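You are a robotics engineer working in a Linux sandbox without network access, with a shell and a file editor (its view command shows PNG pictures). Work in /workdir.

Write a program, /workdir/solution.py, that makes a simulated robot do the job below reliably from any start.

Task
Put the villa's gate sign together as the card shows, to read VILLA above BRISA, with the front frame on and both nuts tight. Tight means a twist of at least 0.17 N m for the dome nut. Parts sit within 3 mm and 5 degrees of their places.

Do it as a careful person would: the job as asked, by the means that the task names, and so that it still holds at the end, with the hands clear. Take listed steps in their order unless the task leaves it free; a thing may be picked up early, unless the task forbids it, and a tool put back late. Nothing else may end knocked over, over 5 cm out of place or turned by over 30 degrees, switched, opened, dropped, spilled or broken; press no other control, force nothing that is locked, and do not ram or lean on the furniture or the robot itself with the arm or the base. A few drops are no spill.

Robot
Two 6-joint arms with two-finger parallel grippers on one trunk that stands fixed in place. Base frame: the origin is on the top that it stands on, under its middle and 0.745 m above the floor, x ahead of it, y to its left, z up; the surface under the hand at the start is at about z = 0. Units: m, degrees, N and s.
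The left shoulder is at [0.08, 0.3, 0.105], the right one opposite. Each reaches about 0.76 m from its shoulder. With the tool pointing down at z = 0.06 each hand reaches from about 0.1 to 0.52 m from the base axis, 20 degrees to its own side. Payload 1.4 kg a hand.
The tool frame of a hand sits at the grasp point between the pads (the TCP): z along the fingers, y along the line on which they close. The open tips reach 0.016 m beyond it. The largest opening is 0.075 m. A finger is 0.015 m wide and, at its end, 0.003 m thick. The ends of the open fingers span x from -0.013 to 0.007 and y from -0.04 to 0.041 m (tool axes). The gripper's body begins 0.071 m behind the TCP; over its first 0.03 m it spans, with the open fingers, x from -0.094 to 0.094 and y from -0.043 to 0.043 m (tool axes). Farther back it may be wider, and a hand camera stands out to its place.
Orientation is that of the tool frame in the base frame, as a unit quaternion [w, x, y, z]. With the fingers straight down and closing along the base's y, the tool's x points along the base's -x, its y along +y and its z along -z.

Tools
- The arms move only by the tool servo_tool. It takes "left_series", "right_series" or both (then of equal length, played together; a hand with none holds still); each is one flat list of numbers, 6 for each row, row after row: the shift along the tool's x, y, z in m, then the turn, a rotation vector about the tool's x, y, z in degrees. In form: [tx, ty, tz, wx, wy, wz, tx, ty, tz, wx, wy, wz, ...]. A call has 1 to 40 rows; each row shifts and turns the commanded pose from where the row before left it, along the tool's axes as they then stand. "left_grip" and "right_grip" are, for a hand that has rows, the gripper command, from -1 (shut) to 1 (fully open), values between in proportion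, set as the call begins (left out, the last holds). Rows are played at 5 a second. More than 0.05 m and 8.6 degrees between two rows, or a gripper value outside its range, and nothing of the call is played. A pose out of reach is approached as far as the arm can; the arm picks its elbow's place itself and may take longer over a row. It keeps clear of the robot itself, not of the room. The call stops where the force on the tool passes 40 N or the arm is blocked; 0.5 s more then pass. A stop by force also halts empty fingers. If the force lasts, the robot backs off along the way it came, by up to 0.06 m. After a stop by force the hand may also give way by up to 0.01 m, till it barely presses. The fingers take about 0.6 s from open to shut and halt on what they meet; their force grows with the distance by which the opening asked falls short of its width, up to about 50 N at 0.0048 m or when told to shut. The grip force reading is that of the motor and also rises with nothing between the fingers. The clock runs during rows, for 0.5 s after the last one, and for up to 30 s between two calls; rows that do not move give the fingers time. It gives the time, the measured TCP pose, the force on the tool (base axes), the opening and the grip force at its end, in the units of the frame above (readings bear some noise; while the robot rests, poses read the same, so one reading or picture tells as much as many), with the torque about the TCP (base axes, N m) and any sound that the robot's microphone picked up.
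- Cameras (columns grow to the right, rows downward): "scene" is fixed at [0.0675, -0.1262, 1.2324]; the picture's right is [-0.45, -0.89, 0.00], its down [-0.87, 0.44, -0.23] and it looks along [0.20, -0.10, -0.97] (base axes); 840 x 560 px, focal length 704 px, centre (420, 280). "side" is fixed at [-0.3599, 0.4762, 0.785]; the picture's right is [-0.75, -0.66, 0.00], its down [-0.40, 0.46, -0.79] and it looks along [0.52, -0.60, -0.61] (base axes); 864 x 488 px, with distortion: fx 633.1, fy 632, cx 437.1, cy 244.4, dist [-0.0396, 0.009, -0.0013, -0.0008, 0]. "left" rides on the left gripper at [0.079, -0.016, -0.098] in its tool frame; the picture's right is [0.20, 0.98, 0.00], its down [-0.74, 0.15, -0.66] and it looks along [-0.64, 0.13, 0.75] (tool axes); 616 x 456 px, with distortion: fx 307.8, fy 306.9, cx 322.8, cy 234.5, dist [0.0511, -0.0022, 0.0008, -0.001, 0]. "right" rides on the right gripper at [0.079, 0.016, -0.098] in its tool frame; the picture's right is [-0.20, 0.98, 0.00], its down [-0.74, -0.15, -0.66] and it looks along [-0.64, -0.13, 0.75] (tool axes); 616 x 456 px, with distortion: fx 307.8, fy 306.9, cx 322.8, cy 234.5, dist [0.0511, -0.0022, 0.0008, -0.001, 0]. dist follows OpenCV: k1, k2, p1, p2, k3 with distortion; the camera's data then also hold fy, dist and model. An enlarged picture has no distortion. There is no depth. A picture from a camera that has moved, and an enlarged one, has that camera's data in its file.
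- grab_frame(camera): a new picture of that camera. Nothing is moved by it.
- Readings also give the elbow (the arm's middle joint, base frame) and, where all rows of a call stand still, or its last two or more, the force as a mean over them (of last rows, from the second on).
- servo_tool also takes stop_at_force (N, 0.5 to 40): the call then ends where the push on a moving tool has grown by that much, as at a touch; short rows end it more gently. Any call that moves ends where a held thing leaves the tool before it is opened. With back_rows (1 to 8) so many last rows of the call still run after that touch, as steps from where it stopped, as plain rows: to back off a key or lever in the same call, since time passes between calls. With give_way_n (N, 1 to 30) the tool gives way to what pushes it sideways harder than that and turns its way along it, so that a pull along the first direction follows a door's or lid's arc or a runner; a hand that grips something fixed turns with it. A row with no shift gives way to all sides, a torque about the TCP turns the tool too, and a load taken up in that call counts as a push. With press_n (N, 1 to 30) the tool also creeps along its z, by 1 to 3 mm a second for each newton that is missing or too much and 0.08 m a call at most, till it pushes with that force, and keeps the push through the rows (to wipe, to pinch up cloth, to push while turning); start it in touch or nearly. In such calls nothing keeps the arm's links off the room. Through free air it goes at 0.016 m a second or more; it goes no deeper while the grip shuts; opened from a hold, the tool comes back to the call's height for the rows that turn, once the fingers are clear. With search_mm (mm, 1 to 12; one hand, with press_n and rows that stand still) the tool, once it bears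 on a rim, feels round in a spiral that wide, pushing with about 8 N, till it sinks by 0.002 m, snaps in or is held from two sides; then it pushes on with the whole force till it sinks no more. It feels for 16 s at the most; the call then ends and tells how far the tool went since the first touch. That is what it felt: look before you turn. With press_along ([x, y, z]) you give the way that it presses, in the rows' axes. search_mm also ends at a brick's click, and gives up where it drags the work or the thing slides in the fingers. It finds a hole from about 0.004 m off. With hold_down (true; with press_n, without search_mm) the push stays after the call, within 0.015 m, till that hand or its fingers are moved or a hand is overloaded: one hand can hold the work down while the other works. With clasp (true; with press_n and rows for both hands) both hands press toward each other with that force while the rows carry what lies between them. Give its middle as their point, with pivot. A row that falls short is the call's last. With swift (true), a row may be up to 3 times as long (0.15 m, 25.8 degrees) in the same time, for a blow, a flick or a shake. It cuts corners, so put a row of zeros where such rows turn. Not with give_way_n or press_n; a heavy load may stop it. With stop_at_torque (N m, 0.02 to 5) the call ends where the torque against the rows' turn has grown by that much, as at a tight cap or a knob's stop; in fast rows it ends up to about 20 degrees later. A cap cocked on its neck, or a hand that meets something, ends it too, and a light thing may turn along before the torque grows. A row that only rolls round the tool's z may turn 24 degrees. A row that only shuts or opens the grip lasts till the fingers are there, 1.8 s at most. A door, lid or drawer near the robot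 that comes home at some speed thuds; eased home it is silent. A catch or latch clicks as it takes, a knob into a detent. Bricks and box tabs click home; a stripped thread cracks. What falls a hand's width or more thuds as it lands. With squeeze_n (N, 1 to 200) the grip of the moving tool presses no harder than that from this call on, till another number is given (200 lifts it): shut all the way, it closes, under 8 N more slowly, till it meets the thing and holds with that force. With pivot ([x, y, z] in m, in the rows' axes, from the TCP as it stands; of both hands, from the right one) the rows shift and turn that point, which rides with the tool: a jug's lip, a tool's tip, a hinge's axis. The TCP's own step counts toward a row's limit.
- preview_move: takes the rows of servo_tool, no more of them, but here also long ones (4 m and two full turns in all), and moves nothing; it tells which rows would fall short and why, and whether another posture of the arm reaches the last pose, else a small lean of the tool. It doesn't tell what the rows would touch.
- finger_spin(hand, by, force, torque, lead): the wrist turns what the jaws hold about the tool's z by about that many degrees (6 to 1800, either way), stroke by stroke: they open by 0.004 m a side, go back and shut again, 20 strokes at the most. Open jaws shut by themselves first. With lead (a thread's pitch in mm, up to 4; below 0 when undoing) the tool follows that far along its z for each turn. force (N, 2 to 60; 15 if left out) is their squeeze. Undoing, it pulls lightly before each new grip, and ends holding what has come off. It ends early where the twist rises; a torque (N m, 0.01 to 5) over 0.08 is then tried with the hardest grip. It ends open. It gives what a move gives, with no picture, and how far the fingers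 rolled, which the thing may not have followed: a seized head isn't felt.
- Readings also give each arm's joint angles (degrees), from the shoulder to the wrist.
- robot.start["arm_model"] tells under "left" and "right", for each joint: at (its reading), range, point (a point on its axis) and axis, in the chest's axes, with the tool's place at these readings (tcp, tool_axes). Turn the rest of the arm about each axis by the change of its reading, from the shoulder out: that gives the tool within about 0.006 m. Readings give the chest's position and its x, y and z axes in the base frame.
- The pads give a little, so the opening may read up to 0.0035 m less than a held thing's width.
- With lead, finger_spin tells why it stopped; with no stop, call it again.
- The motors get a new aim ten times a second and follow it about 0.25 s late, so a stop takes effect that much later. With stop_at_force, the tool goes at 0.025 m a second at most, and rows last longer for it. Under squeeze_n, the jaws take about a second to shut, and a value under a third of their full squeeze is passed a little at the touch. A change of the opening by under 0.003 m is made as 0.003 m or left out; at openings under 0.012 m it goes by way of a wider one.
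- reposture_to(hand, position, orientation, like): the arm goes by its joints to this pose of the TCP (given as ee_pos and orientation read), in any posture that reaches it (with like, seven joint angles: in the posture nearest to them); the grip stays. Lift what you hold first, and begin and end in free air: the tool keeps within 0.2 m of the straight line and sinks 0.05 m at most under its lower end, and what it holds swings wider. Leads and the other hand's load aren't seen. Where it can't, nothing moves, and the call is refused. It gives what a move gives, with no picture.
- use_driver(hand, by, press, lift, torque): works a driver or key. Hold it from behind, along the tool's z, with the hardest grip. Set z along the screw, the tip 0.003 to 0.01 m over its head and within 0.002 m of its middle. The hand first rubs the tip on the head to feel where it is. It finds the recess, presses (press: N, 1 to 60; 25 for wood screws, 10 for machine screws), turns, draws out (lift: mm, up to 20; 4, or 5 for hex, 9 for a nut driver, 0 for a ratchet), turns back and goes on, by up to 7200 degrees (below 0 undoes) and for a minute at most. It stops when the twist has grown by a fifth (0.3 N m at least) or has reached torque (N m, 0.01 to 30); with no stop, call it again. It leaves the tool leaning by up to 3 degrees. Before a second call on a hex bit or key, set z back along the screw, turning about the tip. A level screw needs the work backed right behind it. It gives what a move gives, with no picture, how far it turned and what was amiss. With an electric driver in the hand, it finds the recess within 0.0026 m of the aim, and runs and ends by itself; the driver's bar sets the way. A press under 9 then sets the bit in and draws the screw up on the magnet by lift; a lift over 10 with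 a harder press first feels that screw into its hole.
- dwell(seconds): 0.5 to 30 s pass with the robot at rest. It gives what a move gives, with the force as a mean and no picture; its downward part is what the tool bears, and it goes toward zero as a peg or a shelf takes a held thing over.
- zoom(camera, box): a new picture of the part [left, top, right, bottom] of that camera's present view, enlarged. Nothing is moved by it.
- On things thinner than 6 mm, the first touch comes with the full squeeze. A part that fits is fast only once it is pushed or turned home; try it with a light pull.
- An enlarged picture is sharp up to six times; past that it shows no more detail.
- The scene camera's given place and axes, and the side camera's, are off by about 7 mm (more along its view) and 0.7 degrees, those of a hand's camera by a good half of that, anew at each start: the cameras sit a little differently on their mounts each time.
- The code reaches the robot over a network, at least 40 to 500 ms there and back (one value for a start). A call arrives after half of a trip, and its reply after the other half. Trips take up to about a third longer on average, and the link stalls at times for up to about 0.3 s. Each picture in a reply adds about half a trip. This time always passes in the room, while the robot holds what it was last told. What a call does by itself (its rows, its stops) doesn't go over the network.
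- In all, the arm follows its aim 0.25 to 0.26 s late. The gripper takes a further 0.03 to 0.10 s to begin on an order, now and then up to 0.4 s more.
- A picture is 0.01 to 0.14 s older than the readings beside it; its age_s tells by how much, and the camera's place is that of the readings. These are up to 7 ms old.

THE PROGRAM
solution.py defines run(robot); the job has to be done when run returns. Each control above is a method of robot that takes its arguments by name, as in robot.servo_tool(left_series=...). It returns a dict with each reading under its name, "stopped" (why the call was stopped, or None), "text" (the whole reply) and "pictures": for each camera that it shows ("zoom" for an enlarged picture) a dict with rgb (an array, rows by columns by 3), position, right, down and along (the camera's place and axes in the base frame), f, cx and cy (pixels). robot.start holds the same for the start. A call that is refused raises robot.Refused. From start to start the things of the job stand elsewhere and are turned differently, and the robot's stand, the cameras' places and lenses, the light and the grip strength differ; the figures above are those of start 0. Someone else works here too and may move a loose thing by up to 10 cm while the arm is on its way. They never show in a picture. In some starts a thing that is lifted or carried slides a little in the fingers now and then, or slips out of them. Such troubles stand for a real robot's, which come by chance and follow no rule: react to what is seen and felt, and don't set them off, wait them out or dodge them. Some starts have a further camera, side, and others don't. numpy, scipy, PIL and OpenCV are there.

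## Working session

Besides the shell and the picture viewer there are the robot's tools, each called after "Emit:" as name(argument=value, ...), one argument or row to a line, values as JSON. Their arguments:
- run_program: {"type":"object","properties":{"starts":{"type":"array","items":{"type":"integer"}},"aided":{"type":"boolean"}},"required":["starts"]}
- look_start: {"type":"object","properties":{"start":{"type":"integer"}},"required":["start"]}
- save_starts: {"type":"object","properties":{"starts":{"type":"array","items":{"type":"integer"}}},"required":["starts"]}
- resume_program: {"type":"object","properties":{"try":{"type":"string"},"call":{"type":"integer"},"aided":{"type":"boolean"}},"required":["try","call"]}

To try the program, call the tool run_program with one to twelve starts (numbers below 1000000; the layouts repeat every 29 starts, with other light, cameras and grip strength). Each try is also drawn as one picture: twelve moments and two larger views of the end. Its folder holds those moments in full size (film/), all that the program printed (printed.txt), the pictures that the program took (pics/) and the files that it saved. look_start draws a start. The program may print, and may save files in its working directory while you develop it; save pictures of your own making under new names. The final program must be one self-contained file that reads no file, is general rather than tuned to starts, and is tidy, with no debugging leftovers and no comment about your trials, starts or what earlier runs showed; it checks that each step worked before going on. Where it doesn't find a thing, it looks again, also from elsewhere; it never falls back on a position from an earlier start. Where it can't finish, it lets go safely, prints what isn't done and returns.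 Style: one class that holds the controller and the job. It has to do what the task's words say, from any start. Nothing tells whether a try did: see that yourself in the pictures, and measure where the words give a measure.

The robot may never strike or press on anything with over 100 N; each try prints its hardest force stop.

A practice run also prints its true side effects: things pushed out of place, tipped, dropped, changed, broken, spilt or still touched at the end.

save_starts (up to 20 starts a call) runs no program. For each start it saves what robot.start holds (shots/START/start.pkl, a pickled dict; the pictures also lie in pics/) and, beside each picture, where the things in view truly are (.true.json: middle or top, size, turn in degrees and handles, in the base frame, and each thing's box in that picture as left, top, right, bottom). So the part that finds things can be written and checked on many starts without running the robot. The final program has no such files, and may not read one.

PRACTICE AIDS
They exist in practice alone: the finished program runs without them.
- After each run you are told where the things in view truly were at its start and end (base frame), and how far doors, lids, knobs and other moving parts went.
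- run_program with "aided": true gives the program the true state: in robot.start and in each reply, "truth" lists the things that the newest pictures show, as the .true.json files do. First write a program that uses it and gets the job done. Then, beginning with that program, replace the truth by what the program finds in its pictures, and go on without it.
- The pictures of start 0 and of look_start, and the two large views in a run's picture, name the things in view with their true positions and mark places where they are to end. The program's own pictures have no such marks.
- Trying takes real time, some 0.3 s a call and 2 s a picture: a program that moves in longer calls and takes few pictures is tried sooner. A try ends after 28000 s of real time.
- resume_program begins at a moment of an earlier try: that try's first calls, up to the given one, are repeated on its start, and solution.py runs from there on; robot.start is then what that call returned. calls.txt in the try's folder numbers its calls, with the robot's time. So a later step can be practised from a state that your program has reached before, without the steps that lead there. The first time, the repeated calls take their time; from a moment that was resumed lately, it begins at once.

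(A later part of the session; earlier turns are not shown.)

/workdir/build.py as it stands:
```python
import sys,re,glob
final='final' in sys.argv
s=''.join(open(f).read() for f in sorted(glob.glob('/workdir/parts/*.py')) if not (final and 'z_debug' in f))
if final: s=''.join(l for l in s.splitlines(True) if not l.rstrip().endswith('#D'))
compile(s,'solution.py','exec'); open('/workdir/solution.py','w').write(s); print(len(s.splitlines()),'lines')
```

```bash
cd /workdir; mkdir -p keep/v6; cp parts/*.py keep/v6/; rm -f resume.txt; python3 build.py; cat parts/a_geom.py parts/c_grasp.py
```

```text
1788 lines
"""Assembles the gate sign: letter tiles, front frame, two dome nuts.

Lengths are in mm and angles in radians inside this file; the robot's units are used only at its interface.
A part's frame has x along the reading direction, y toward the top of the sign and z up, with z = 0 under the part.
"""
from collections import Counter
from contextlib import suppress
from functools import lru_cache, partial
from itertools import product

import cv2
import numpy as np
from scipy.optimize import linprog
from scipy.spatial.transform import Rotation

DEG = np.pi / 180


# ---------------------------------------------------------------- rigid geometry (works on stacks of poses)

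def pose(R=np.eye(3), p=(0, 0, 0)):
    R, p = np.asarray(R, float), np.asarray(p, float)
    T = np.zeros(np.broadcast_shapes(R.shape[:-2], p.shape[:-1]) + (4, 4))
    T[..., :3, :3], T[..., :3, 3], T[..., 3, 3] = R, p, 1
    return T


def shift(x=0, y=0, z=0):
    return pose(p=np.stack(np.broadcast_arrays(x, y, z), -1))


def turn(axis, angle):
    angle = np.asarray(angle, float)
    i, j = (axis + 1) % 3, (axis + 2) % 3
    T = np.zeros(angle.shape + (4, 4))
    T[..., axis, axis] = T[..., 3, 3] = 1
    T[..., i, i] = T[..., j, j] = np.cos(angle)
    T[..., j, i], T[..., i, j] = np.sin(angle), -np.sin(angle)
    return T


def flat(x, y, yaw, z=0):
    return shift(x, y, z) @ turn(2, yaw)


def inverse(T):
    R = np.swapaxes(T[..., :3, :3], -1, -2)
    return pose(R, -(R @ T[..., :3, 3:])[..., 0])


def apply(T, points):
    return np.asarray(points, float) @ np.swapaxes(T[..., :3, :3], -1, -2) + T[..., None, :3, 3]


def to_pose(v):
    return pose(Rotation.from_rotvec(v[..., 3:]).as_matrix(), v[..., :3])


def to_vector(T):
    return np.concatenate([T[..., :3, 3], Rotation.from_matrix(T[..., :3, :3]).as_rotvec()], -1)


def yaw_of(T):
    return np.arctan2(T[..., 1, 0], T[..., 0, 0])


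def tilt_of(T):
    return np.arccos(np.clip(np.abs(T[..., 2, 2]), 0, 1))


def level(T, z=0):
    return flat(T[0, 3], T[1, 3], yaw_of(T), z)


def gap(A, B):
    """Distance between two poses in the table's plane."""
    return np.linalg.norm(A[..., :2, 3] - B[..., :2, 3], axis=-1)


def nearest_rotation(M):
    u, _, v = np.linalg.svd(M)
    return u @ v


def box(x, y, z=(0,)):
    return np.array([(a, b, c) for a in x for b in y for c in z], float)


# ---------------------------------------------------------------- the arms

SIDE = {"left": 1, "right": -1}
JOINT_LOW = np.array([-148, -88, 2, -88, 2, -118]) * DEG
JOINT_HIGH = np.array([148, 118, 175, 88, 178, 118]) * DEG
UPPER_ARM, FOREARM, WRIST = 264, (245, 60), 74
FLANGE = turn(1, np.pi / 2) @ shift(44, 0, 166.3)
DOWN = turn(1, np.pi)
TIP = 16


def arm_base(hand):
    return shift(60, 300 * SIDE[hand], 105)


def links(hand, q):
    """Frames of the upper arm, the forearm, the wrist and the tool. Both arms count their joints alike here."""
    upper = arm_base(hand) @ turn(2, q[..., 0]) @ shift(20) @ turn(1, q[..., 1])
    fore = upper @ shift(z=UPPER_ARM) @ turn(1, q[..., 2] - np.pi / 2)
    wrist = fore @ shift(FOREARM[0], 0, FOREARM[1]) @ turn(1, q[..., 3])
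    return upper, fore, wrist, wrist @ shift(WRIST) @ turn(2, np.pi / 2 - q[..., 4]) @ turn(0, q[..., 5]) @ FLANGE


def forward(hand, q):
    return links(hand, q)[3]


def solve(hand, T):
    """Joint angles for a tool pose; not a number where it is out of reach."""
    W = inverse(arm_base(hand)) @ T @ inverse(FLANGE)
    swing = np.arctan2(W[..., 1, 3], W[..., 0, 3])
    W = turn(2, -swing) @ W
    pitch = np.arctan2(-W[..., 0, 0], -W[..., 2, 0]) + np.pi / 2
    aside = np.arcsin(np.clip(W[..., 1, 0], -1, 1))
    rest = turn(2, -aside) @ turn(1, -pitch) @ W
    u, v = W[..., 0, 3] - 20 - WRIST * np.cos(pitch), W[..., 2, 3] + WRIST * np.sin(pitch)
    a, b, c = UPPER_ARM, np.hypot(*FOREARM), np.hypot(u, v)
    with np.errstate(invalid="ignore"):
        shoulder = np.arctan2(u, v) - np.arccos((a * a + c * c - b * b) / (2 * a * c))
        elbow = np.pi - np.arccos((a * a + b * b - c * c) / (2 * a * b)) + np.arctan2(FOREARM[1], FOREARM[0])
    return np.stack([swing, shoulder, elbow, pitch - shoulder - elbow + np.pi / 2, np.pi / 2 - aside,
                     np.arctan2(rest[..., 2, 1], rest[..., 1, 1])], -1)


def leeway(q):
    """How far a posture is from the ends of its joints and from a stretched elbow."""
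    spare = np.minimum(np.minimum(q - JOINT_LOW, JOINT_HIGH - q).min(-1), (q[..., 2] - 24 * DEG) / 2)
    return np.nan_to_num(spare, nan=-1)


# ---------------------------------------------------------------- grasps and the room that the hand takes

HOVER, TRAY_END = 45, 76.2
TIGHT = 0.37  # N m beyond the wrist's friction: twice what is asked, as the reading is rough
RADIUS = {"tile": 34, "sign": 125, "frame": 115, **dict.fromkeys(NUTS, 16)}
SHAPES = {"tile": [TILE_SHAPE], "frame": FRAME_SHAPES, **dict.fromkeys(NUTS, [disc(0, 0, 13)])}
HEIGHT = {"tile": TILE_TOP, "frame": FRAME_TOP, "nut": NUT_TOP, "toppled nut": 2 * BELLY}
UNDERSIDE = {"tile": box((-15, 0, 15), (-29, -10, 10, 29)), **dict.fromkeys(NUTS, prism(disc(0, 0, 13)[::3], 0, 0)),
             "frame": np.vstack([box(np.linspace(-82, 82, 15), (-68, 0, 68)), box((-82, 82), np.linspace(-56, 56, 10)),
                                 box((-108, 108), (-9, 9))])}
HAND_BODY = np.vstack([box(np.linspace(-94, 6, 5), (-44, -22, 0, 22, 44), (-70, -100)), box((63, 95), (-30, 0, 30), (-82, -114)),
                       box((25,), (-12, 12), (-110,)), box((-76, -44, -12), (-32, 0, 32), (-140, -190))])
WRIST_BODY = box((-40, 20, 80), (-45, 45), (-45, 20, 85))
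FOREARM_BODY = box(np.linspace(0, 210, 8), (-42, 42), (15,))


def hand_points(opening, width):
    """Points of the hand in the tool frame, for fingers that go from an opening to a width."""
    fingers = [box(np.linspace(far, 6, 3), np.outer((1, -1), (width / 2 + 2.6, opening / 2, opening / 2 + thick)).ravel(), (z,))
               for z, far, thick in ((TIP, -6, 3), (4, -16, 5), (-11, -30, 8), (-32, -48, 17), (-60, -75, 26))]
    return np.vstack(fingers + [HAND_BODY])


HAND_MARGIN = np.clip(0.14 * (TIP - hand_points(0, 0)[:, 2]), 0, 10)


def make_grasps(ways, leans):
    """Ways are (place of the fingertips, turn, width, opening, cost, whether it serves to mount the part)."""
    return [{"tool": shift(*tips) @ shift(z=3.5 * abs(np.sin(lean * DEG))) @ turn(2, yaw * DEG) @ DOWN
             @ turn(1, -lean * DEG) @ shift(z=-TIP), "width": width, "opening": opening,
             "points": hand_points(opening, width), "closed": hand_points(width + 4, width), "cost": cost + (lean / 12) ** 2, "mounts": mounts and abs(lean) <= most}
            for tips, yaw, width, opening, cost, mounts, most in ways for lean in leans]


GRASPS = {
    "tile": make_grasps([((0, 0, 5.2), yaw, 58, opening, cost, True, 24) for yaw in (0, 180) for opening, cost in ((72, 0), (64, 2))]
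                        + [((0, y, 3.5), yaw, 30, opening, cost + abs(y) / 6, False, 0) for yaw in (90, 270)
                           for y in (0, 14, -14) for opening, cost in ((44, 0.5), (36, 2.5))],
                        (0, 8, -8, 16, -16, 24, -24, 32, -32)),
    "nut": make_grasps([((0, 0, 2.8), yaw, 25.5, 42, 0, True, 0) for yaw in range(0, 360, 15)], (0, 10, -10, 20, -20, 30, -30)),
    "toppled nut": make_grasps([((0, 0, 7.5), yaw, 25.5, 42, 0, True, 90) for yaw in (0, 180)],
                               (0, 12, -12, 22, -22, 30, -30, 36, -36, 41, -41, 44, -43)),
    "frame": make_grasps([((0, y, 0.6), yaw, width, 30, cost, True, 16) for yaw in (0, 180)
                          for y, width, cost in ((0, 13.8, 0), (65.35, 10.7, 5), (-65.35, 10.7, 5))], (0, 8, -8, 16, -16, 24, -24)),
}


def part_blocks(kind, T):
    """Corners of convex blocks that cover a part with a little to spare."""
    return [apply(T, prism(shape + np.sign(shape - shape.mean(0)), 0, HEIGHT[kind])) for shape in SHAPES[kind]]


def height_at(heights, points):
    cells = np.nan_to_num((points[..., :2] - MAP[::2]) / CELL).astype(int)
    return heights[np.clip(cells[..., 1], 0, heights.shape[0] - 1), np.clip(cells[..., 0], 0, heights.shape[1] - 1)]


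def headroom(heights, points, needed=0):
    return (points[..., 2] - needed - height_at(heights, points)).min(-1)


def resting(heights, kind, T):
    """How a part comes to rest, at its place and turn, on what lies under it: with its middle as low as can be."""
    points = UNDERSIDE[kind] * (0.8 if kind == "tile" else 1)
    floor = height_at(heights, apply(level(T), points)).astype(float)
    if kind in NUTS or not np.ptp(floor):
        return level(T, floor.max())
    z, along, across = linprog([1, 0, 0], -np.c_[np.ones(len(points)), points[:, :2]], -floor, bounds=(None, None)).x
    return level(T, z) @ turn(1, -np.arctan(along)) @ turn(0, np.arctan(across))


def robot_heights(offsets):
    """The robot's own plates, pedestals and mast, given how far off each arm's foot appears on the map."""
    heights = np.zeros(plane_grid(*MAP, CELL).shape[:2], np.float32)
    for hand in SIDE:
        paint(heights, shift(*offsets[hand]) @ arm_base(hand), rectangle(-36, 36, -99, 99), 16, 0)
        paint(heights, shift(*offsets[hand]) @ arm_base(hand), disc(0, 0, 46), 150, 0)
    for radius, height in ((50, 30), (28, 900)):
        paint(heights, shift(*sum(offsets.values()) / 2), disc(0, 0, radius), height, 0)
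    return heights
```

```bash
cd /workdir; cat parts/b_vision.py
```

```text
# ---------------------------------------------------------------- shapes of the parts

TILE_TOP, PLATE_TOP, WALL_TOP, BOSS_TOP, STUD_TOP, REST_TOP, FRAME_TOP, NUT_TOP = 9, 4, 9, 13.1, 26.2, 14, 5, 18.5
STUD_X, ROW_Y, PITCH, NUT_SEAT = 100, 33.5, 30.45, BOSS_TOP + FRAME_TOP
POT_TOP, CARD_TOP = 118, 280
MAP, CELL = np.array([-320, 800, -920, 920]), 2
WORDS = ("VILLA", "BRISA")
PLATE = [(118, -20), (118, 20), (85, 70.6), (-85, 70.6), (-118, 20), (-118, -20), (-85, -70.6), (85, -70.6)]
NUT_PROFILE = [(12, 0), (12.5, 0.5), (12.8, 1.6), (12.8, 9.8), (12.5, 11.3), (12, 11.8), (9.2, 15), (7.3, 16.6), (4, 18)]
NUTS, KNURL, BELLY = ("nut", "toppled nut"), 6, 12.7
LETTERS = {
    "V": [(3, [(-7.4, 9.6), (0.2, -9)]), (1.4, [(0.2, -10.5), (8, 9.6)]), (1.2, [(-11.2, 9.6), (-1.8, 9.6)]),
          (1.2, [(3.8, 9.6), (11.6, 9.6)])],
    "I": [(3, [(0, 9), (0, -10)]), (1.2, [(-5, 9.6), (5, 9.6)]), (1.2, [(-5, -10.4), (5, -10.4)])],
    "L": [(3, [(-3.8, 9), (-3.8, -10)]), (1.2, [(-9, 9.6), (1.8, 9.6)]),
          (1.4, [(-9, -10.4), (7, -10.2), (8.6, -4.5)])],
    "A": [(3, [(0, 8), (7.4, -10)]), (1.4, [(-0.4, 9.6), (-8, -10)]), (1.2, [(-5, -3.3), (4, -3.3)]),
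          (1.2, [(-11.6, -10.4), (-3.5, -10.4)]), (1.2, [(1.8, -10.4), (11, -10.4)])],
    "B": [(3, [(-4, 9), (-4, -10)]), (1.2, [(-9, 9.6), (2, 9.6), (5, 7.5), (5, 2.5), (2, 0), (-4, 0)]),
          (1.2, [(2, 0), (6.5, -2.5), (6.5, -8), (3, -10.4), (-9, -10.4)]),
          (3, [(5.6, 6.5), (5.6, 3.5)]), (3, [(7.3, -3.5), (7.3, -7)])],
    "R": [(3, [(-4.6, 9), (-4.6, -10)]), (1.2, [(-9.6, 9.6), (2, 9.6), (5, 7.5), (5, 2.3), (2, -0.5), (-4, -0.5)]),
          (1.2, [(-9.6, -10.4), (0.5, -10.4)]), (3, [(5.8, 6.5), (5.8, 3.3)]),
          (2.6, [(3.5, -1.5), (5.5, -4.5), (6.5, -9), (8.5, -10)])],
    "S": [(1.3, [(5.8, 4), (5.8, 9.5), (4, 8.3), (0, 9.7), (-4, 8.8), (-6, 6)]),
          (2.8, [(-5.8, 5), (-4.5, 2.3), (4, -1.8), (5.9, -5)]),
          (1.3, [(6, -6), (4, -9.5), (0, -10.5), (-5, -9), (-7, -10.3), (-7, -3.5)])],
}
BLUE_INSIDE, DARK_INSIDE, BRASS_INSIDE = np.eye(3)


def line(a, b, count, inset=0.08):
    """Points and directions along an edge. Seen from above, the inside lies to the left."""
    a, b = (np.append(p, 0)[:3].astype(float) for p in (a, b))
    return a + np.linspace(inset, 1 - inset, count)[:, None] * (b - a), np.tile((b - a) / np.linalg.norm(b - a), (count, 1))


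def arc(centre, radius, angles, sense=1):
    c, s = np.cos(angles), np.sin(angles)
    return np.append(centre, 0)[:3] + np.c_[c, s, 0 * c] * radius, np.c_[-s, c, 0 * c] * sense


def skyline(edge, profile, eye):
    """Moves an edge to that point of its cross-section (outward, up) which stands out most for the eye."""
    points, along = edge
    out = np.c_[along[:, 1], -along[:, 0], 0 * along[:, 0]]
    options = np.stack([points + out * a + (0, 0, b) for a, b in profile], 1)
    angle = np.arctan2(((options - eye) * out[:, None]).sum(-1), eye[2] - options[..., 2])
    return options[np.arange(len(points)), angle.argmax(1)], along


def flanks(centre, radius, low, high, eye, count):
    """The two straight outlines of an upright cylinder."""
    toward = eye[:2] - centre
    angles = np.arctan2(toward[1], toward[0]) + np.array([1, -1]) * np.arccos(min(radius / np.hypot(*toward), 1))
    right, left = arc(centre, radius, angles)[0][:, :2]
    return [line((*right, low), (*right, high), count), line((*left, high), (*left, low), count)]


def joined(edges, colour):
    points, along = (np.vstack(part) for part in zip(*edges))
    return points, along, np.tile(colour, (len(points), 1))


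def merged(models):
    return tuple(np.vstack(column) for column in zip(*models))


def tile_edges(eye, sides=True):
    w, end, band = 14.86, 28.9, 18
    x, t = np.linspace(13.5, -13.5, 20), np.linspace(0, 2 * np.pi, 14, endpoint=False)
    wave = np.c_[x, -20.36 - 1.15 * np.sin(x * 0.419), 0 * x], np.c_[-1 + 0 * x, 0.482 * np.cos(x * 0.419), 0 * x]
    dot = np.c_[5.97 * np.cos(t), 22.24 - 3.1 * np.sin(t), 0 * t], np.c_[-5.97 * np.sin(t), -3.1 * np.cos(t), 0 * t]
    edges = [line((w, end), (-w, end), 12), line((-w, band), (w, band), 14), line((-w, -end), (w, -end), 12), wave, dot]
    if sides:
        edges += [line((-w, end), (-w, band), 7, 0.15), line((w, band), (w, end), 7, 0.15),
                  line((w, -end), (w, -21), 6, 0.15), line((-w, -21), (-w, -end), 6, 0.15)]
    points, along, colour = joined(edges, BLUE_INSIDE)
    return points + (0, 0, TILE_TOP), along, colour


laid_tile_edges = partial(tile_edges, sides=False)


def scroll_edges(eye):
    """The outer outlines of the two spirals of round rod."""
    angles, round_rod = np.linspace(335, 505, 16) * DEG, arc((0, 2.74), 3.23, np.linspace(-80, 80, 17) * DEG)[0][:, :2]
    points, along = arc((-24.05, 86.05), 15.37 - 1.04 * (angles[:, None] - np.pi), angles)
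    return [skyline((points * (s, 1, 1), along * (1, s, 1)), round_rod, eye) for s in (1, -1)]


def sign_edges(eye, framed=False):
    edges = scroll_edges(eye)
    for a, b in zip(PLATE, PLATE[1:] + PLATE[:1]):
        profile = [(-0.3, 0), (0, 0.4), (0, PLATE_TOP - 0.4), (-0.3, PLATE_TOP)]
        points, along = line(a, b, 44 if a[1] == b[1] else 18, 0.04)
        if a[1] == b[1]:
            profile += [(-3.75, WALL_TOP)] + [(0, BOSS_TOP + FRAME_TOP)] * framed
        points, along = skyline((points, along), profile, eye)
        keep = ((np.abs(points[:, 0]) > 47) | (points[:, 1] < 60)) & (points[:, 2] < BOSS_TOP)
        edges.append((points[keep], along[keep]))
    studs = [edge for x in (-STUD_X, STUD_X) for edge in flanks(np.array([x, 0]), 2.9, 19.5, STUD_TOP - 1.2, eye, 4)]
    return merged([joined(edges, DARK_INSIDE), joined(studs, -DARK_INSIDE)])


def frame_edges(eye):
    edges = []
    for s in (1, -1):
        for a, b, count in (((85, 70.7), (-85, 70.7), 34), ((85, 14), (85, 70.7), 12), ((85, -70.7), (85, -14), 12),
                            ((-74, 60), (74, 60), 30), ((74, 60), (74, 6.9), 12), ((74, 6.9), (-74, 6.9), 30),
                            ((-74, 6.9), (-74, 60), 12)):
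            edges.append(line(np.multiply(a, s), np.multiply(b, s), count, 0.06))
        edges.append(arc((STUD_X * s, 0), 12.95, np.linspace(-2.2, 2.2, 14) + (s < 0) * np.pi))
    profile = [(-0.3, 0), (0, 0.3), (0, FRAME_TOP - 0.3), (-0.3, FRAME_TOP)]
    return joined([skyline(edge, profile, eye) for edge in edges], DARK_INSIDE)


def toppled(tilt):
    """A nut on its side or its dome. The middle of its knurl is then always about equally high."""
    return shift(z=BELLY) @ turn(1, tilt) @ shift(z=-KNURL) if tilt else np.eye(4)


def nut_edges(eye, tilt=0):
    """The outline of a nut, and the rim of its hole where that faces the eye."""
    rest, angles = toppled(tilt), np.linspace(0, 2 * np.pi, 48, endpoint=False)
    body = apply(rest, np.vstack([arc((0, 0, z), radius, angles)[0] for radius, z in NUT_PROFILE]))
    rays = (body - eye) @ Rotation.align_vectors([eye], [(0, 0, 1)])[0].as_matrix()
    ring = cv2.convexHull(np.float32(rays[:, :2] / rays[:, 2:] * np.linalg.norm(eye)), returnPoints=False)[:, 0]
    length = np.cumsum(np.linalg.norm(rays[ring, :2] - np.roll(rays[ring, :2], 1, 0), axis=1))
    marks = np.linspace(0, length[-1], 68, endpoint=False) + np.array([[-0.3], [0], [0.3]])
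    before, points, after = np.stack([np.interp(marks, length, column, period=length[-1]) for column in body[ring].T], -1)
    edges = [joined([(points, after - before)], BRASS_INSIDE)]
    if rest[:3, 2] @ eye < -0.4 * np.linalg.norm(eye):
        points, along = arc((0, 0, 0.5), 3, angles[::2], -1)
        edges.append(joined([(apply(rest, points), along @ rest[:3, :3].T)], DARK_INSIDE))
    return merged(edges)


def foot_edges(eye):
    """The inner end of the plate that an arm stands on."""
    corners = [(34.5, 50), (34.5, 98), (-34.5, 98), (-34.5, 50)]
    return joined([skyline(line(a, b, 16, 0.1), [(0, 0), (0, 5)], eye) for a, b in zip(corners, corners[1:])], DARK_INSIDE)


def finger_edges(eye, opening=75):
    edges = []
    for s in (1, -1):
        corners = np.array([(-29.7, 0.2, -11.8), (-5.6, 0, 15.9), (5.7, 0, 16), (5.8, 1.3, 16.15), (5.8, 2.1, 16.15),
                            (5.4, 2.9, 16.6), (5.5, 7.8, -11), (5.6, 16.4, -31.8)]) * (1, s, 1) + (0, s * opening / 2, 0)
        for i, count in ((0, 14), (1, 8), (3, 4), (5, 14), (6, 10)):
            edges.append(line(*corners[i:i + 2][::-s], count, 0.12))
    return joined(edges, DARK_INSIDE)


def hand_blocks(opening):
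    """Corners of convex blocks that cover the gripper as its own camera sees it."""
    fingers = [np.vstack([box(x, (s * opening / 2, s * (opening / 2 + thick)), (z,)) for x, thick, z in levels])
               for s in (1, -1) for levels in ((((-6.7, 6.3), 3.5, 17), ((-31, 6.3), 8.5, -11)),
                                               (((-31, 6.3), 8.5, -11), ((-70, 6.3), 30, -62)))]
    return fingers + [box((-94, 8), (-62, 62), (-58, -100))]


def rectangle(x0, x1, y0, y1):
    return np.array([(x0, y0), (x1, y0), (x1, y1), (x0, y1)], float)


def disc(x, y, a, b=None):
    return arc((x, y), (a, b or a, 0), np.linspace(0, 2 * np.pi, 24))[0][:, :2]


def prism(polygon, low, high):
    return np.vstack([np.c_[polygon, np.full(len(polygon), z)] for z in (low, high)])


WOOD, IRON, WHITE, BLUE, TEAL, YELLOW, BRASS = ((160, 128, 90), (52, 50, 50), (185, 180, 165), (35, 55, 125),
                                                (60, 115, 135), (190, 160, 40), (135, 90, 30))
TONES = np.array([[0.17, 1, 0], [0.17, -1, -1], [0.17, 0, 1]], np.float32)
TILE_SHAPE = rectangle(-15, 15, -29, 29)
FRAME_SHAPES = [rectangle(-85, 85, 60, 70.7), rectangle(-85, 85, -70.7, -60), rectangle(-STUD_X, STUD_X, -7, 7),
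                rectangle(74, 85, -70, 70), rectangle(-85, -74, -70, 70), disc(STUD_X, 0, 13), disc(-STUD_X, 0, 13)]
REST_SHAPES = [rectangle(47, 61, -78, 78), rectangle(-61, -47, -78, 78)]
SIGN_SHAPES = [np.array(PLATE, float), disc(-25, 85, 16), disc(25, 85, 16)]
SIGN_IRON = SIGN_SHAPES[1:] + [rectangle(-76, 76, -6, 6)] + [shape * s for s in (1, -1) for shape in (
    rectangle(-85, 85, 61, 73), np.array([(74, -73), (87, -73), (120, -21), (120, 21), (87, 73), (74, 73)]))]
TILE_PAINT = [(WHITE, TILE_SHAPE), (BLUE, rectangle(-15, 15, 18, 29)), (YELLOW, disc(0, 22.2, 6, 3.1)),
              (TEAL, rectangle(-15, 15, -29, -20.4)), ((140, 140, 150), rectangle(-8, 8, -11, 10))]
SIGN_PAINT = [(IRON, shape) for shape in SIGN_SHAPES]
FRAME_PAINT = [(IRON, shape) for shape in FRAME_SHAPES]
# How a part may look: half the size of the template, its step, the turns to try, the ground, the coloured polygons.
LOOKS = {
    "sign": (130, 5, range(0, 360, 6), WOOD, SIGN_PAINT),
    "sign with tiles": (130, 5, range(0, 360, 6), WOOD, SIGN_PAINT + [(WOOD, rectangle(-76, 76, -62, 62))]),
    "frame on rest": (116, 4, range(-180, 0, 4), WOOD, FRAME_PAINT + [(IRON, shape) for shape in REST_SHAPES]),
    "frame": (116, 4, range(-180, 0, 4), WOOD, FRAME_PAINT),
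    "frame on sign": (116, 4, range(-180, 0, 4), WOOD, FRAME_PAINT),
    "tile": (35, 2.5, range(0, 360, 10), WOOD, TILE_PAINT),
    "tile on sign": (35, 2.5, range(0, 360, 10), (95, 95, 100), TILE_PAINT),
    "nut": (22, 2, [0], WOOD, [(BRASS, disc(0, 0, 13))]),
    "nut on sign": (22, 2, [0], (95, 95, 100), [(BRASS, disc(0, 0, 13))]),
}
EDGES = {"tile": tile_edges, "nut": nut_edges, "frame": frame_edges}
FACE = {"tile": TILE_TOP, "nut": 9, "sign": PLATE_TOP, "frame": FRAME_TOP / 2}


# ---------------------------------------------------------------- seeing

def camera_pose(picture):
    axes = np.array([picture["right"], picture["down"], picture["along"]], float).T
    return pose(nearest_rotation(axes), np.multiply(picture["position"], 1000))


def make_view(picture, T):
    """A picture with its lens and pose, cues that are low on blue, on iron and on brass, and a mask of what to ignore."""
    rgb = picture["rgb"].astype(np.float32)
    cues = rgb[..., 0] - rgb[..., 2], rgb.max(-1) - 0.4 * rgb.min(-1), np.log(rgb + 12) @ np.float32([-40, -80, 120])
    return {"image": rgb, "cues": np.dstack(cues), "hidden": np.zeros(rgb.shape[:2], np.uint8), "pose": T,
            "f": picture["f"], "cx": picture["cx"], "cy": picture["cy"]}


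def project(view, points):
    P = apply(inverse(view["pose"]), points)
    depth = np.maximum(P[..., 2], 1)
    return P[..., :2] / depth[..., None] * view["f"] + (view["cx"], view["cy"]), depth


def sample(image, uv, outside=0):
    uv = (uv - 0.5).astype(np.float32)
    return cv2.remap(image, uv[..., 0], uv[..., 1], cv2.INTER_LINEAR, borderValue=(outside,) * 4)


def plane_grid(x0, x1, y0, y1, step):
    x, y = np.meshgrid(np.arange(x0, x1, step) + step / 2, np.arange(y0, y1, step) + step / 2)
    return np.stack([x, y, 0 * x], -1)


def colours(view, grid):
    """Log brightness, redness and blueness at the points of a grid; not a number where they are not in view."""
    uv, depth = project(view, grid)
    blur = 0.4 * np.linalg.norm(grid[0, 1] - grid[0, 0]) * view["f"] / np.median(depth)
    image = cv2.GaussianBlur(view["image"], (0, 0), float(np.clip(blur, 0.3, 8)))
    image[view["hidden"] > 0] = np.nan
    return np.log(sample(image, uv, np.nan) + 12) @ TONES


def masked(view, blocks):
    """The view with convex blocks, given by their corners, left out of account."""
    hidden = view["hidden"].copy()
    for block in blocks:
        uv, depth = project(view, block)
        if (depth > 1).any():
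            cv2.fillConvexPoly(hidden, cv2.convexHull(np.clip(uv, -9999, 9999).astype(np.int32)), 1)
    return {**view, "hidden": hidden}


@lru_cache(maxsize=None)
def template(look, degrees):
    half, step, _, ground, shapes = LOOKS[look]
    count = 4 * round(half / step)
    image = np.full((2 * count, 2 * count, 3), ground, np.float32)
    for colour, polygon in shapes:
        corners = polygon @ turn(2, degrees * DEG)[:2, :2].T * 4 / step + count - 0.5
        cv2.fillPoly(image, [np.round(corners).astype(np.int32)], colour)
    return np.log(cv2.resize(image, None, fx=0.25, fy=0.25, interpolation=cv2.INTER_AREA) + 12) @ TONES


def spot(view, look, z, bounds):
    """Places within bounds (x0, x1, y0, y1) that look like a part, best first, as (likeness, pose)."""
    half, step, angles = LOOKS[look][:3]
    grid = plane_grid(*np.add(bounds, (-half, half, -half, half)), step) + (0, 0, z + FACE[look.split()[0]])
    image = colours(view, grid)
    if np.isnan(image).all():
        return []
    image = np.nan_to_num(image - np.nanmedian(image, (0, 1)))
    pattern = template(look, 0)
    size, ones = len(pattern), np.ones(pattern.shape[:2], np.float32)
    total = [cv2.matchTemplate(image[..., i], ones, cv2.TM_CCORR) for i in range(3)]
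    spread = cv2.matchTemplate((image ** 2).sum(-1), ones, cv2.TM_CCORR) - sum(t * t for t in total) / ones.size
    scores = np.stack([cv2.matchTemplate(image, template(look, angle), cv2.TM_CCOEFF) for angle in angles])
    best = 2 * scores.max(0) / (spread + pattern.var((0, 1)).sum() * ones.size)
    peaks = np.argwhere((best == cv2.dilate(best, np.ones((size // 2 | 1,) * 2))) & (best > 0.25))
    found = [(best[j, i], flat(*grid[j, i, :2] + (size - 1) * step / 2, angles[scores[:, j, i].argmax()] * DEG, z))
             for j, i in peaks]
    return sorted(found, key=lambda item: -item[0])


def outline(view, T, model):
    """The model's visible edge points with their colour cues, pixels, outward normals and pixels per mm."""
    points, along, colour = model(apply(inverse(T), view["pose"][None, :3, 3])[0])
    uv, depth = project(view, apply(T, points))
    tangent = project(view, apply(T, points + 0.05 * along))[0] - uv
    normal = tangent[:, ::-1] * (-1, 1) / (np.linalg.norm(tangent, axis=1, keepdims=True) + 1e-9)
    seen = ((sample(view["hidden"], uv[:, None], 1)[:, 0] == 0) & (uv > 5).all(1)
            & (uv < np.array(view["image"].shape[1::-1]) - 5).all(1))
    return points[seen], colour[seen], uv[seen], normal[seen], view["f"] / depth[seen]


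def sweep(view, model, guess, radius, width):
    """Slides the model's outline across the picture. Returns the pose with the best contrast."""
    points, colour, uv, normal, scale = outline(view, guess, model)
    if len(points) < 8:
        return guess
    count = int(np.ceil(1.5 * radius / width))
    offsets = plane_grid(-count - 0.5, count, -count - 0.5, count, 1).reshape(-1, 3) * radius / count
    image = cv2.GaussianBlur(view["cues"], (0, 0), float(np.clip(0.5 * width * scale.mean(), 0.5, 8)))
    spots = uv[:, None] + offsets[:, :2] * scale[:, None, None]
    across = (normal * width * scale[:, None])[:, None]
    rise = ((sample(image, spots + across, np.nan) - sample(image, spots - across, np.nan)) * colour[:, None]).sum(-1)
    score = (np.nan_to_num(np.tanh(rise / 35)) * (sample(view["hidden"], spots, 1) == 0)).mean(0)
    return pose(p=view["pose"][:3, :3] @ offsets[score.argmax()]) @ guess


def find_edges(view, T, model, reach):
    """Looks for the model's edges within reach. Returns model points, image normals, found pixels, and which count."""
    points, colour, uv, normal, scale = outline(view, T, model)
    if not len(points):
        return points, normal, uv, np.zeros(0, bool)
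    step = np.maximum(reach * scale / 24, 0.25)
    count, half = 24, int(np.clip(1.2 / np.median(step), 1, 5) + 0.5)
    offsets = np.arange(-count - half, count + half + 1) * step[:, None]
    spots = uv[:, None] + offsets[..., None] * normal[:, None]
    profile = sum(sample(view["cues"], spots + k * normal[:, None, ::-1] * (1, -1)) for k in (-2, -1, 0, 1, 2)) / 5
    value = (profile * colour[:, None]).sum(-1)
    rise = value[:, 2 * half:] - value[:, :-2 * half]
    rise *= sample(view["hidden"], spots[:, half:-half], 1) == 0
    peak = (rise * np.exp(-0.5 * (np.arange(-count, count + 1) / count) ** 2))[:, 1:-1].argmax(1) + 1
    a, b, c = (rise[np.arange(len(peak)), peak + k] for k in (-1, 0, 1))
    fine = np.clip(0.5 * (a - c) / np.minimum(a - 2 * b + c, -1e-6), -1, 1)
    good = (b >= a) & (b >= c) & (b > max(4, 0.15 * np.percentile(b, 80)))
    return points, normal, uv + normal * ((peak - count + fine) * step)[:, None], good


def fit(view, model, guess, slack, reaches, start=None):
    """Refines a pose on the edges in a view. Slack is the guess's uncertainty (mm, degrees) in its own axes.

    Returns the pose, the share of the visible edge points that agree with it, and their number.
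    """
    T, prior = guess if start is None else start, np.diag(1 / (np.multiply(slack, (1, 1, 1, DEG, DEG, DEG))) ** 2)
    for reach in reaches:
        points, normal, target, good = find_edges(view, T, model, reach)
        for _ in range(5):
            M = inverse(view["pose"]) @ T
            P = apply(M, points)
            uv, pixel = P[:, :2] / P[:, 2:] * view["f"] + (view["cx"], view["cy"]), P[:, 2] / view["f"]
            error, noise = ((target - uv) * normal).sum(1) * pixel, np.hypot(0.5 * pixel, 0.1)
            push = np.c_[normal, -(normal * P[:, :2]).sum(1) / P[:, 2]] @ M[:3, :3]
            J = np.c_[push, np.cross(points, push)]
            weighted = J.T * good / noise ** 2 / (1 + (error / np.maximum(1.5 * noise, reach / 4)) ** 2) ** 2
            T = T @ to_pose(np.linalg.solve(prior + weighted @ J, weighted @ error - prior @ to_vector(inverse(guess) @ T)))
    agree = np.sum(good & (np.abs(error) < 2.5 * noise))
    return T, agree / max(len(good), 1), agree


def locate(view, model, guess, radius, slack):
    """The best fit within radius of a guess, as fit gives it."""
    reaches = [reach for reach in (16, 8, 4, 2, 1, 0.6) if reach <= max(radius, 2)]
    fits = [fit(view, model, guess, slack, reaches)]
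    if fits[0][1] < 0.8 and radius > 2:
        start = sweep(view, model, guess, radius, np.clip(radius / 12, 0.7, 2))
        fits += [fit(view, model, guess, slack, reaches[-n:], start) for n in (3, 5)]
    return max(fits, key=lambda result: result[2])


def locate_toppled(view, guess):
    """The best fit of a nut that is not upright, as locate gives it, with its tilt and how dark its hole is.

    An outline can suit two tilts. Lying on the side is then taken to be the likelier one.
    """
    fits = [locate(view, nut_edges, guess @ turn(2, yaw * DEG) @ toppled(tilt * DEG), 6, (4, 4, 4, 20, 20, 0.01))
            for tilt in (90, 130, 165) for yaw in range(0, 360, 45)]
    T, share, count = max(fits, key=lambda result: result[1] * result[2] * (1.3 if abs(result[0][2, 2]) < 0.15 else 1))
    face = plane_grid(-7, 7, -7, 7, 1)
    light, radii = colours(view, apply(T, face))[..., 0], np.linalg.norm(face, axis=-1)
    tilt, yaw = np.arccos(T[2, 2]), np.arctan2(T[1, 2], T[0, 2])
    x, y, z = apply(T, [(0, 0, KNURL)])[0]
    return flat(x, y, yaw, z - BELLY), share, count, tilt, np.median(light[radii > 4.5]) - np.median(light[radii < 2.2])


def read_letter(view, T):
    """The letter on a tile, its lead over the next best one, and its likeness."""
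    grid = plane_grid(-13, 13, -14, 14, 0.5) + (0, 0, TILE_TOP)
    ink = -colours(view, apply(T, grid))[..., 0]
    seen = np.isfinite(ink)
    if seen.mean() < 0.5:
        return None, 0, 0
    scores = {}
    for letter, strokes in LETTERS.items():
        drawn = np.zeros((280, 260), np.float32)
        for width, stroke in strokes:
            cv2.polylines(drawn, [np.round((np.array(stroke) + (13, 14)) * 10).astype(np.int32)], False, 1, int(width * 10))
        drawn = cv2.GaussianBlur(cv2.resize(drawn, ink.shape[::-1], interpolation=cv2.INTER_AREA), (0, 0), 0.8)
        scores[letter] = np.corrcoef(drawn[seen], ink[seen])[0, 1]
    first, second = sorted(scores, key=scores.get)[:-3:-1]
    return first, scores[first] - scores[second], scores[first]


def scenery(view, sign, frames):
    """Heights of the pots and the card over the map's cells; not a number where the view does not tell."""
    grid = plane_grid(*MAP, 2 * CELL)
    tones = colours(view, grid)
    unseen = np.isnan(tones[..., 0])
    middle = (grid[..., 0] > 100) & (grid[..., 0] < 500) & (np.abs(grid[..., 1]) < 600) & ~unseen
    if middle.sum() < 2000:
        return np.nan
    light, red, blue = np.moveaxis(np.nan_to_num(tones - np.median(tones[middle], 0)), -1, 0)
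    known = np.zeros(unseen.shape, np.uint8)
    for T, shape in [(sign, rectangle(-125, 125, -78, 108))] + [(T, rectangle(-120, 120, -85, 85)) for T in frames]:
        if T is not None:
            paint(known, T, shape, 1, 0, 2 * CELL)

    def cleaned(mask, *steps):
        mask = (mask & (known == 0)).astype(np.uint8)
        for operation, size in steps:
            kernel = cv2.getStructuringElement(cv2.MORPH_ELLIPSE, (size // (2 * CELL) | 1,) * 2)
            mask = cv2.morphologyEx(mask, operation, kernel)
        return mask

    clay = cleaned((red > 0.14) & (light < 0.12), (cv2.MORPH_CLOSE, 14), (cv2.MORPH_OPEN, 10), (cv2.MORPH_CLOSE, 60),
                   (cv2.MORPH_OPEN, 40))
    for contour in cv2.findContours(clay, cv2.RETR_EXTERNAL, cv2.CHAIN_APPROX_SIMPLE)[0]:
        if np.ptp(contour[:, 0], axis=0).max() * 2 * CELL < 260:
            cv2.fillConvexPoly(clay, cv2.convexHull(contour), 1)
    eye = view["pose"][:3, 3]
    behind = eye[:2] + (grid[..., :2] - eye[:2]) * eye[2] / (eye[2] - 60)
    pots = clay & sample(clay | unseen, (behind - MAP[::2]) / (2 * CELL), 1)
    pots = cv2.dilate(pots, cv2.getStructuringElement(cv2.MORPH_ELLIPSE, (13, 13)))
    card = cleaned((blue - red > 0.28) & (grid[..., 0] > 430), (cv2.MORPH_CLOSE, 10), (cv2.MORPH_OPEN, 70))
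    depth = np.cumsum(np.maximum.accumulate(card, 1), 1) * 2 * CELL
    ramp = np.roll(np.minimum(3 * depth, CARD_TOP).astype(np.float32), -2, 1)
    heights = np.maximum(pots * np.float32(POT_TOP), cv2.dilate(ramp, np.ones((9, 1))))
    heights[unseen & (heights == 0)] = np.nan
    return cv2.resize(heights, None, fx=2, fy=2, interpolation=cv2.INTER_NEAREST)


def paint(heights, T, polygon, height, margin, cell=CELL):
    """Raises a map of heights over a polygon of the part at T."""
    corners = (apply(T, prism(polygon, 0, 0))[:len(polygon), :2] - MAP[::2]) / cell - 0.5
    corners, layer = [np.round(corners * 16).astype(np.int32)], np.zeros(heights.shape, np.uint8)
    cv2.fillPoly(layer, corners, 1, shift=4)
    if margin >= cell:
        cv2.polylines(layer, corners, True, 1, round(2 * margin / cell), shift=4)
    heights[(layer > 0) & (heights < height)] = height
```

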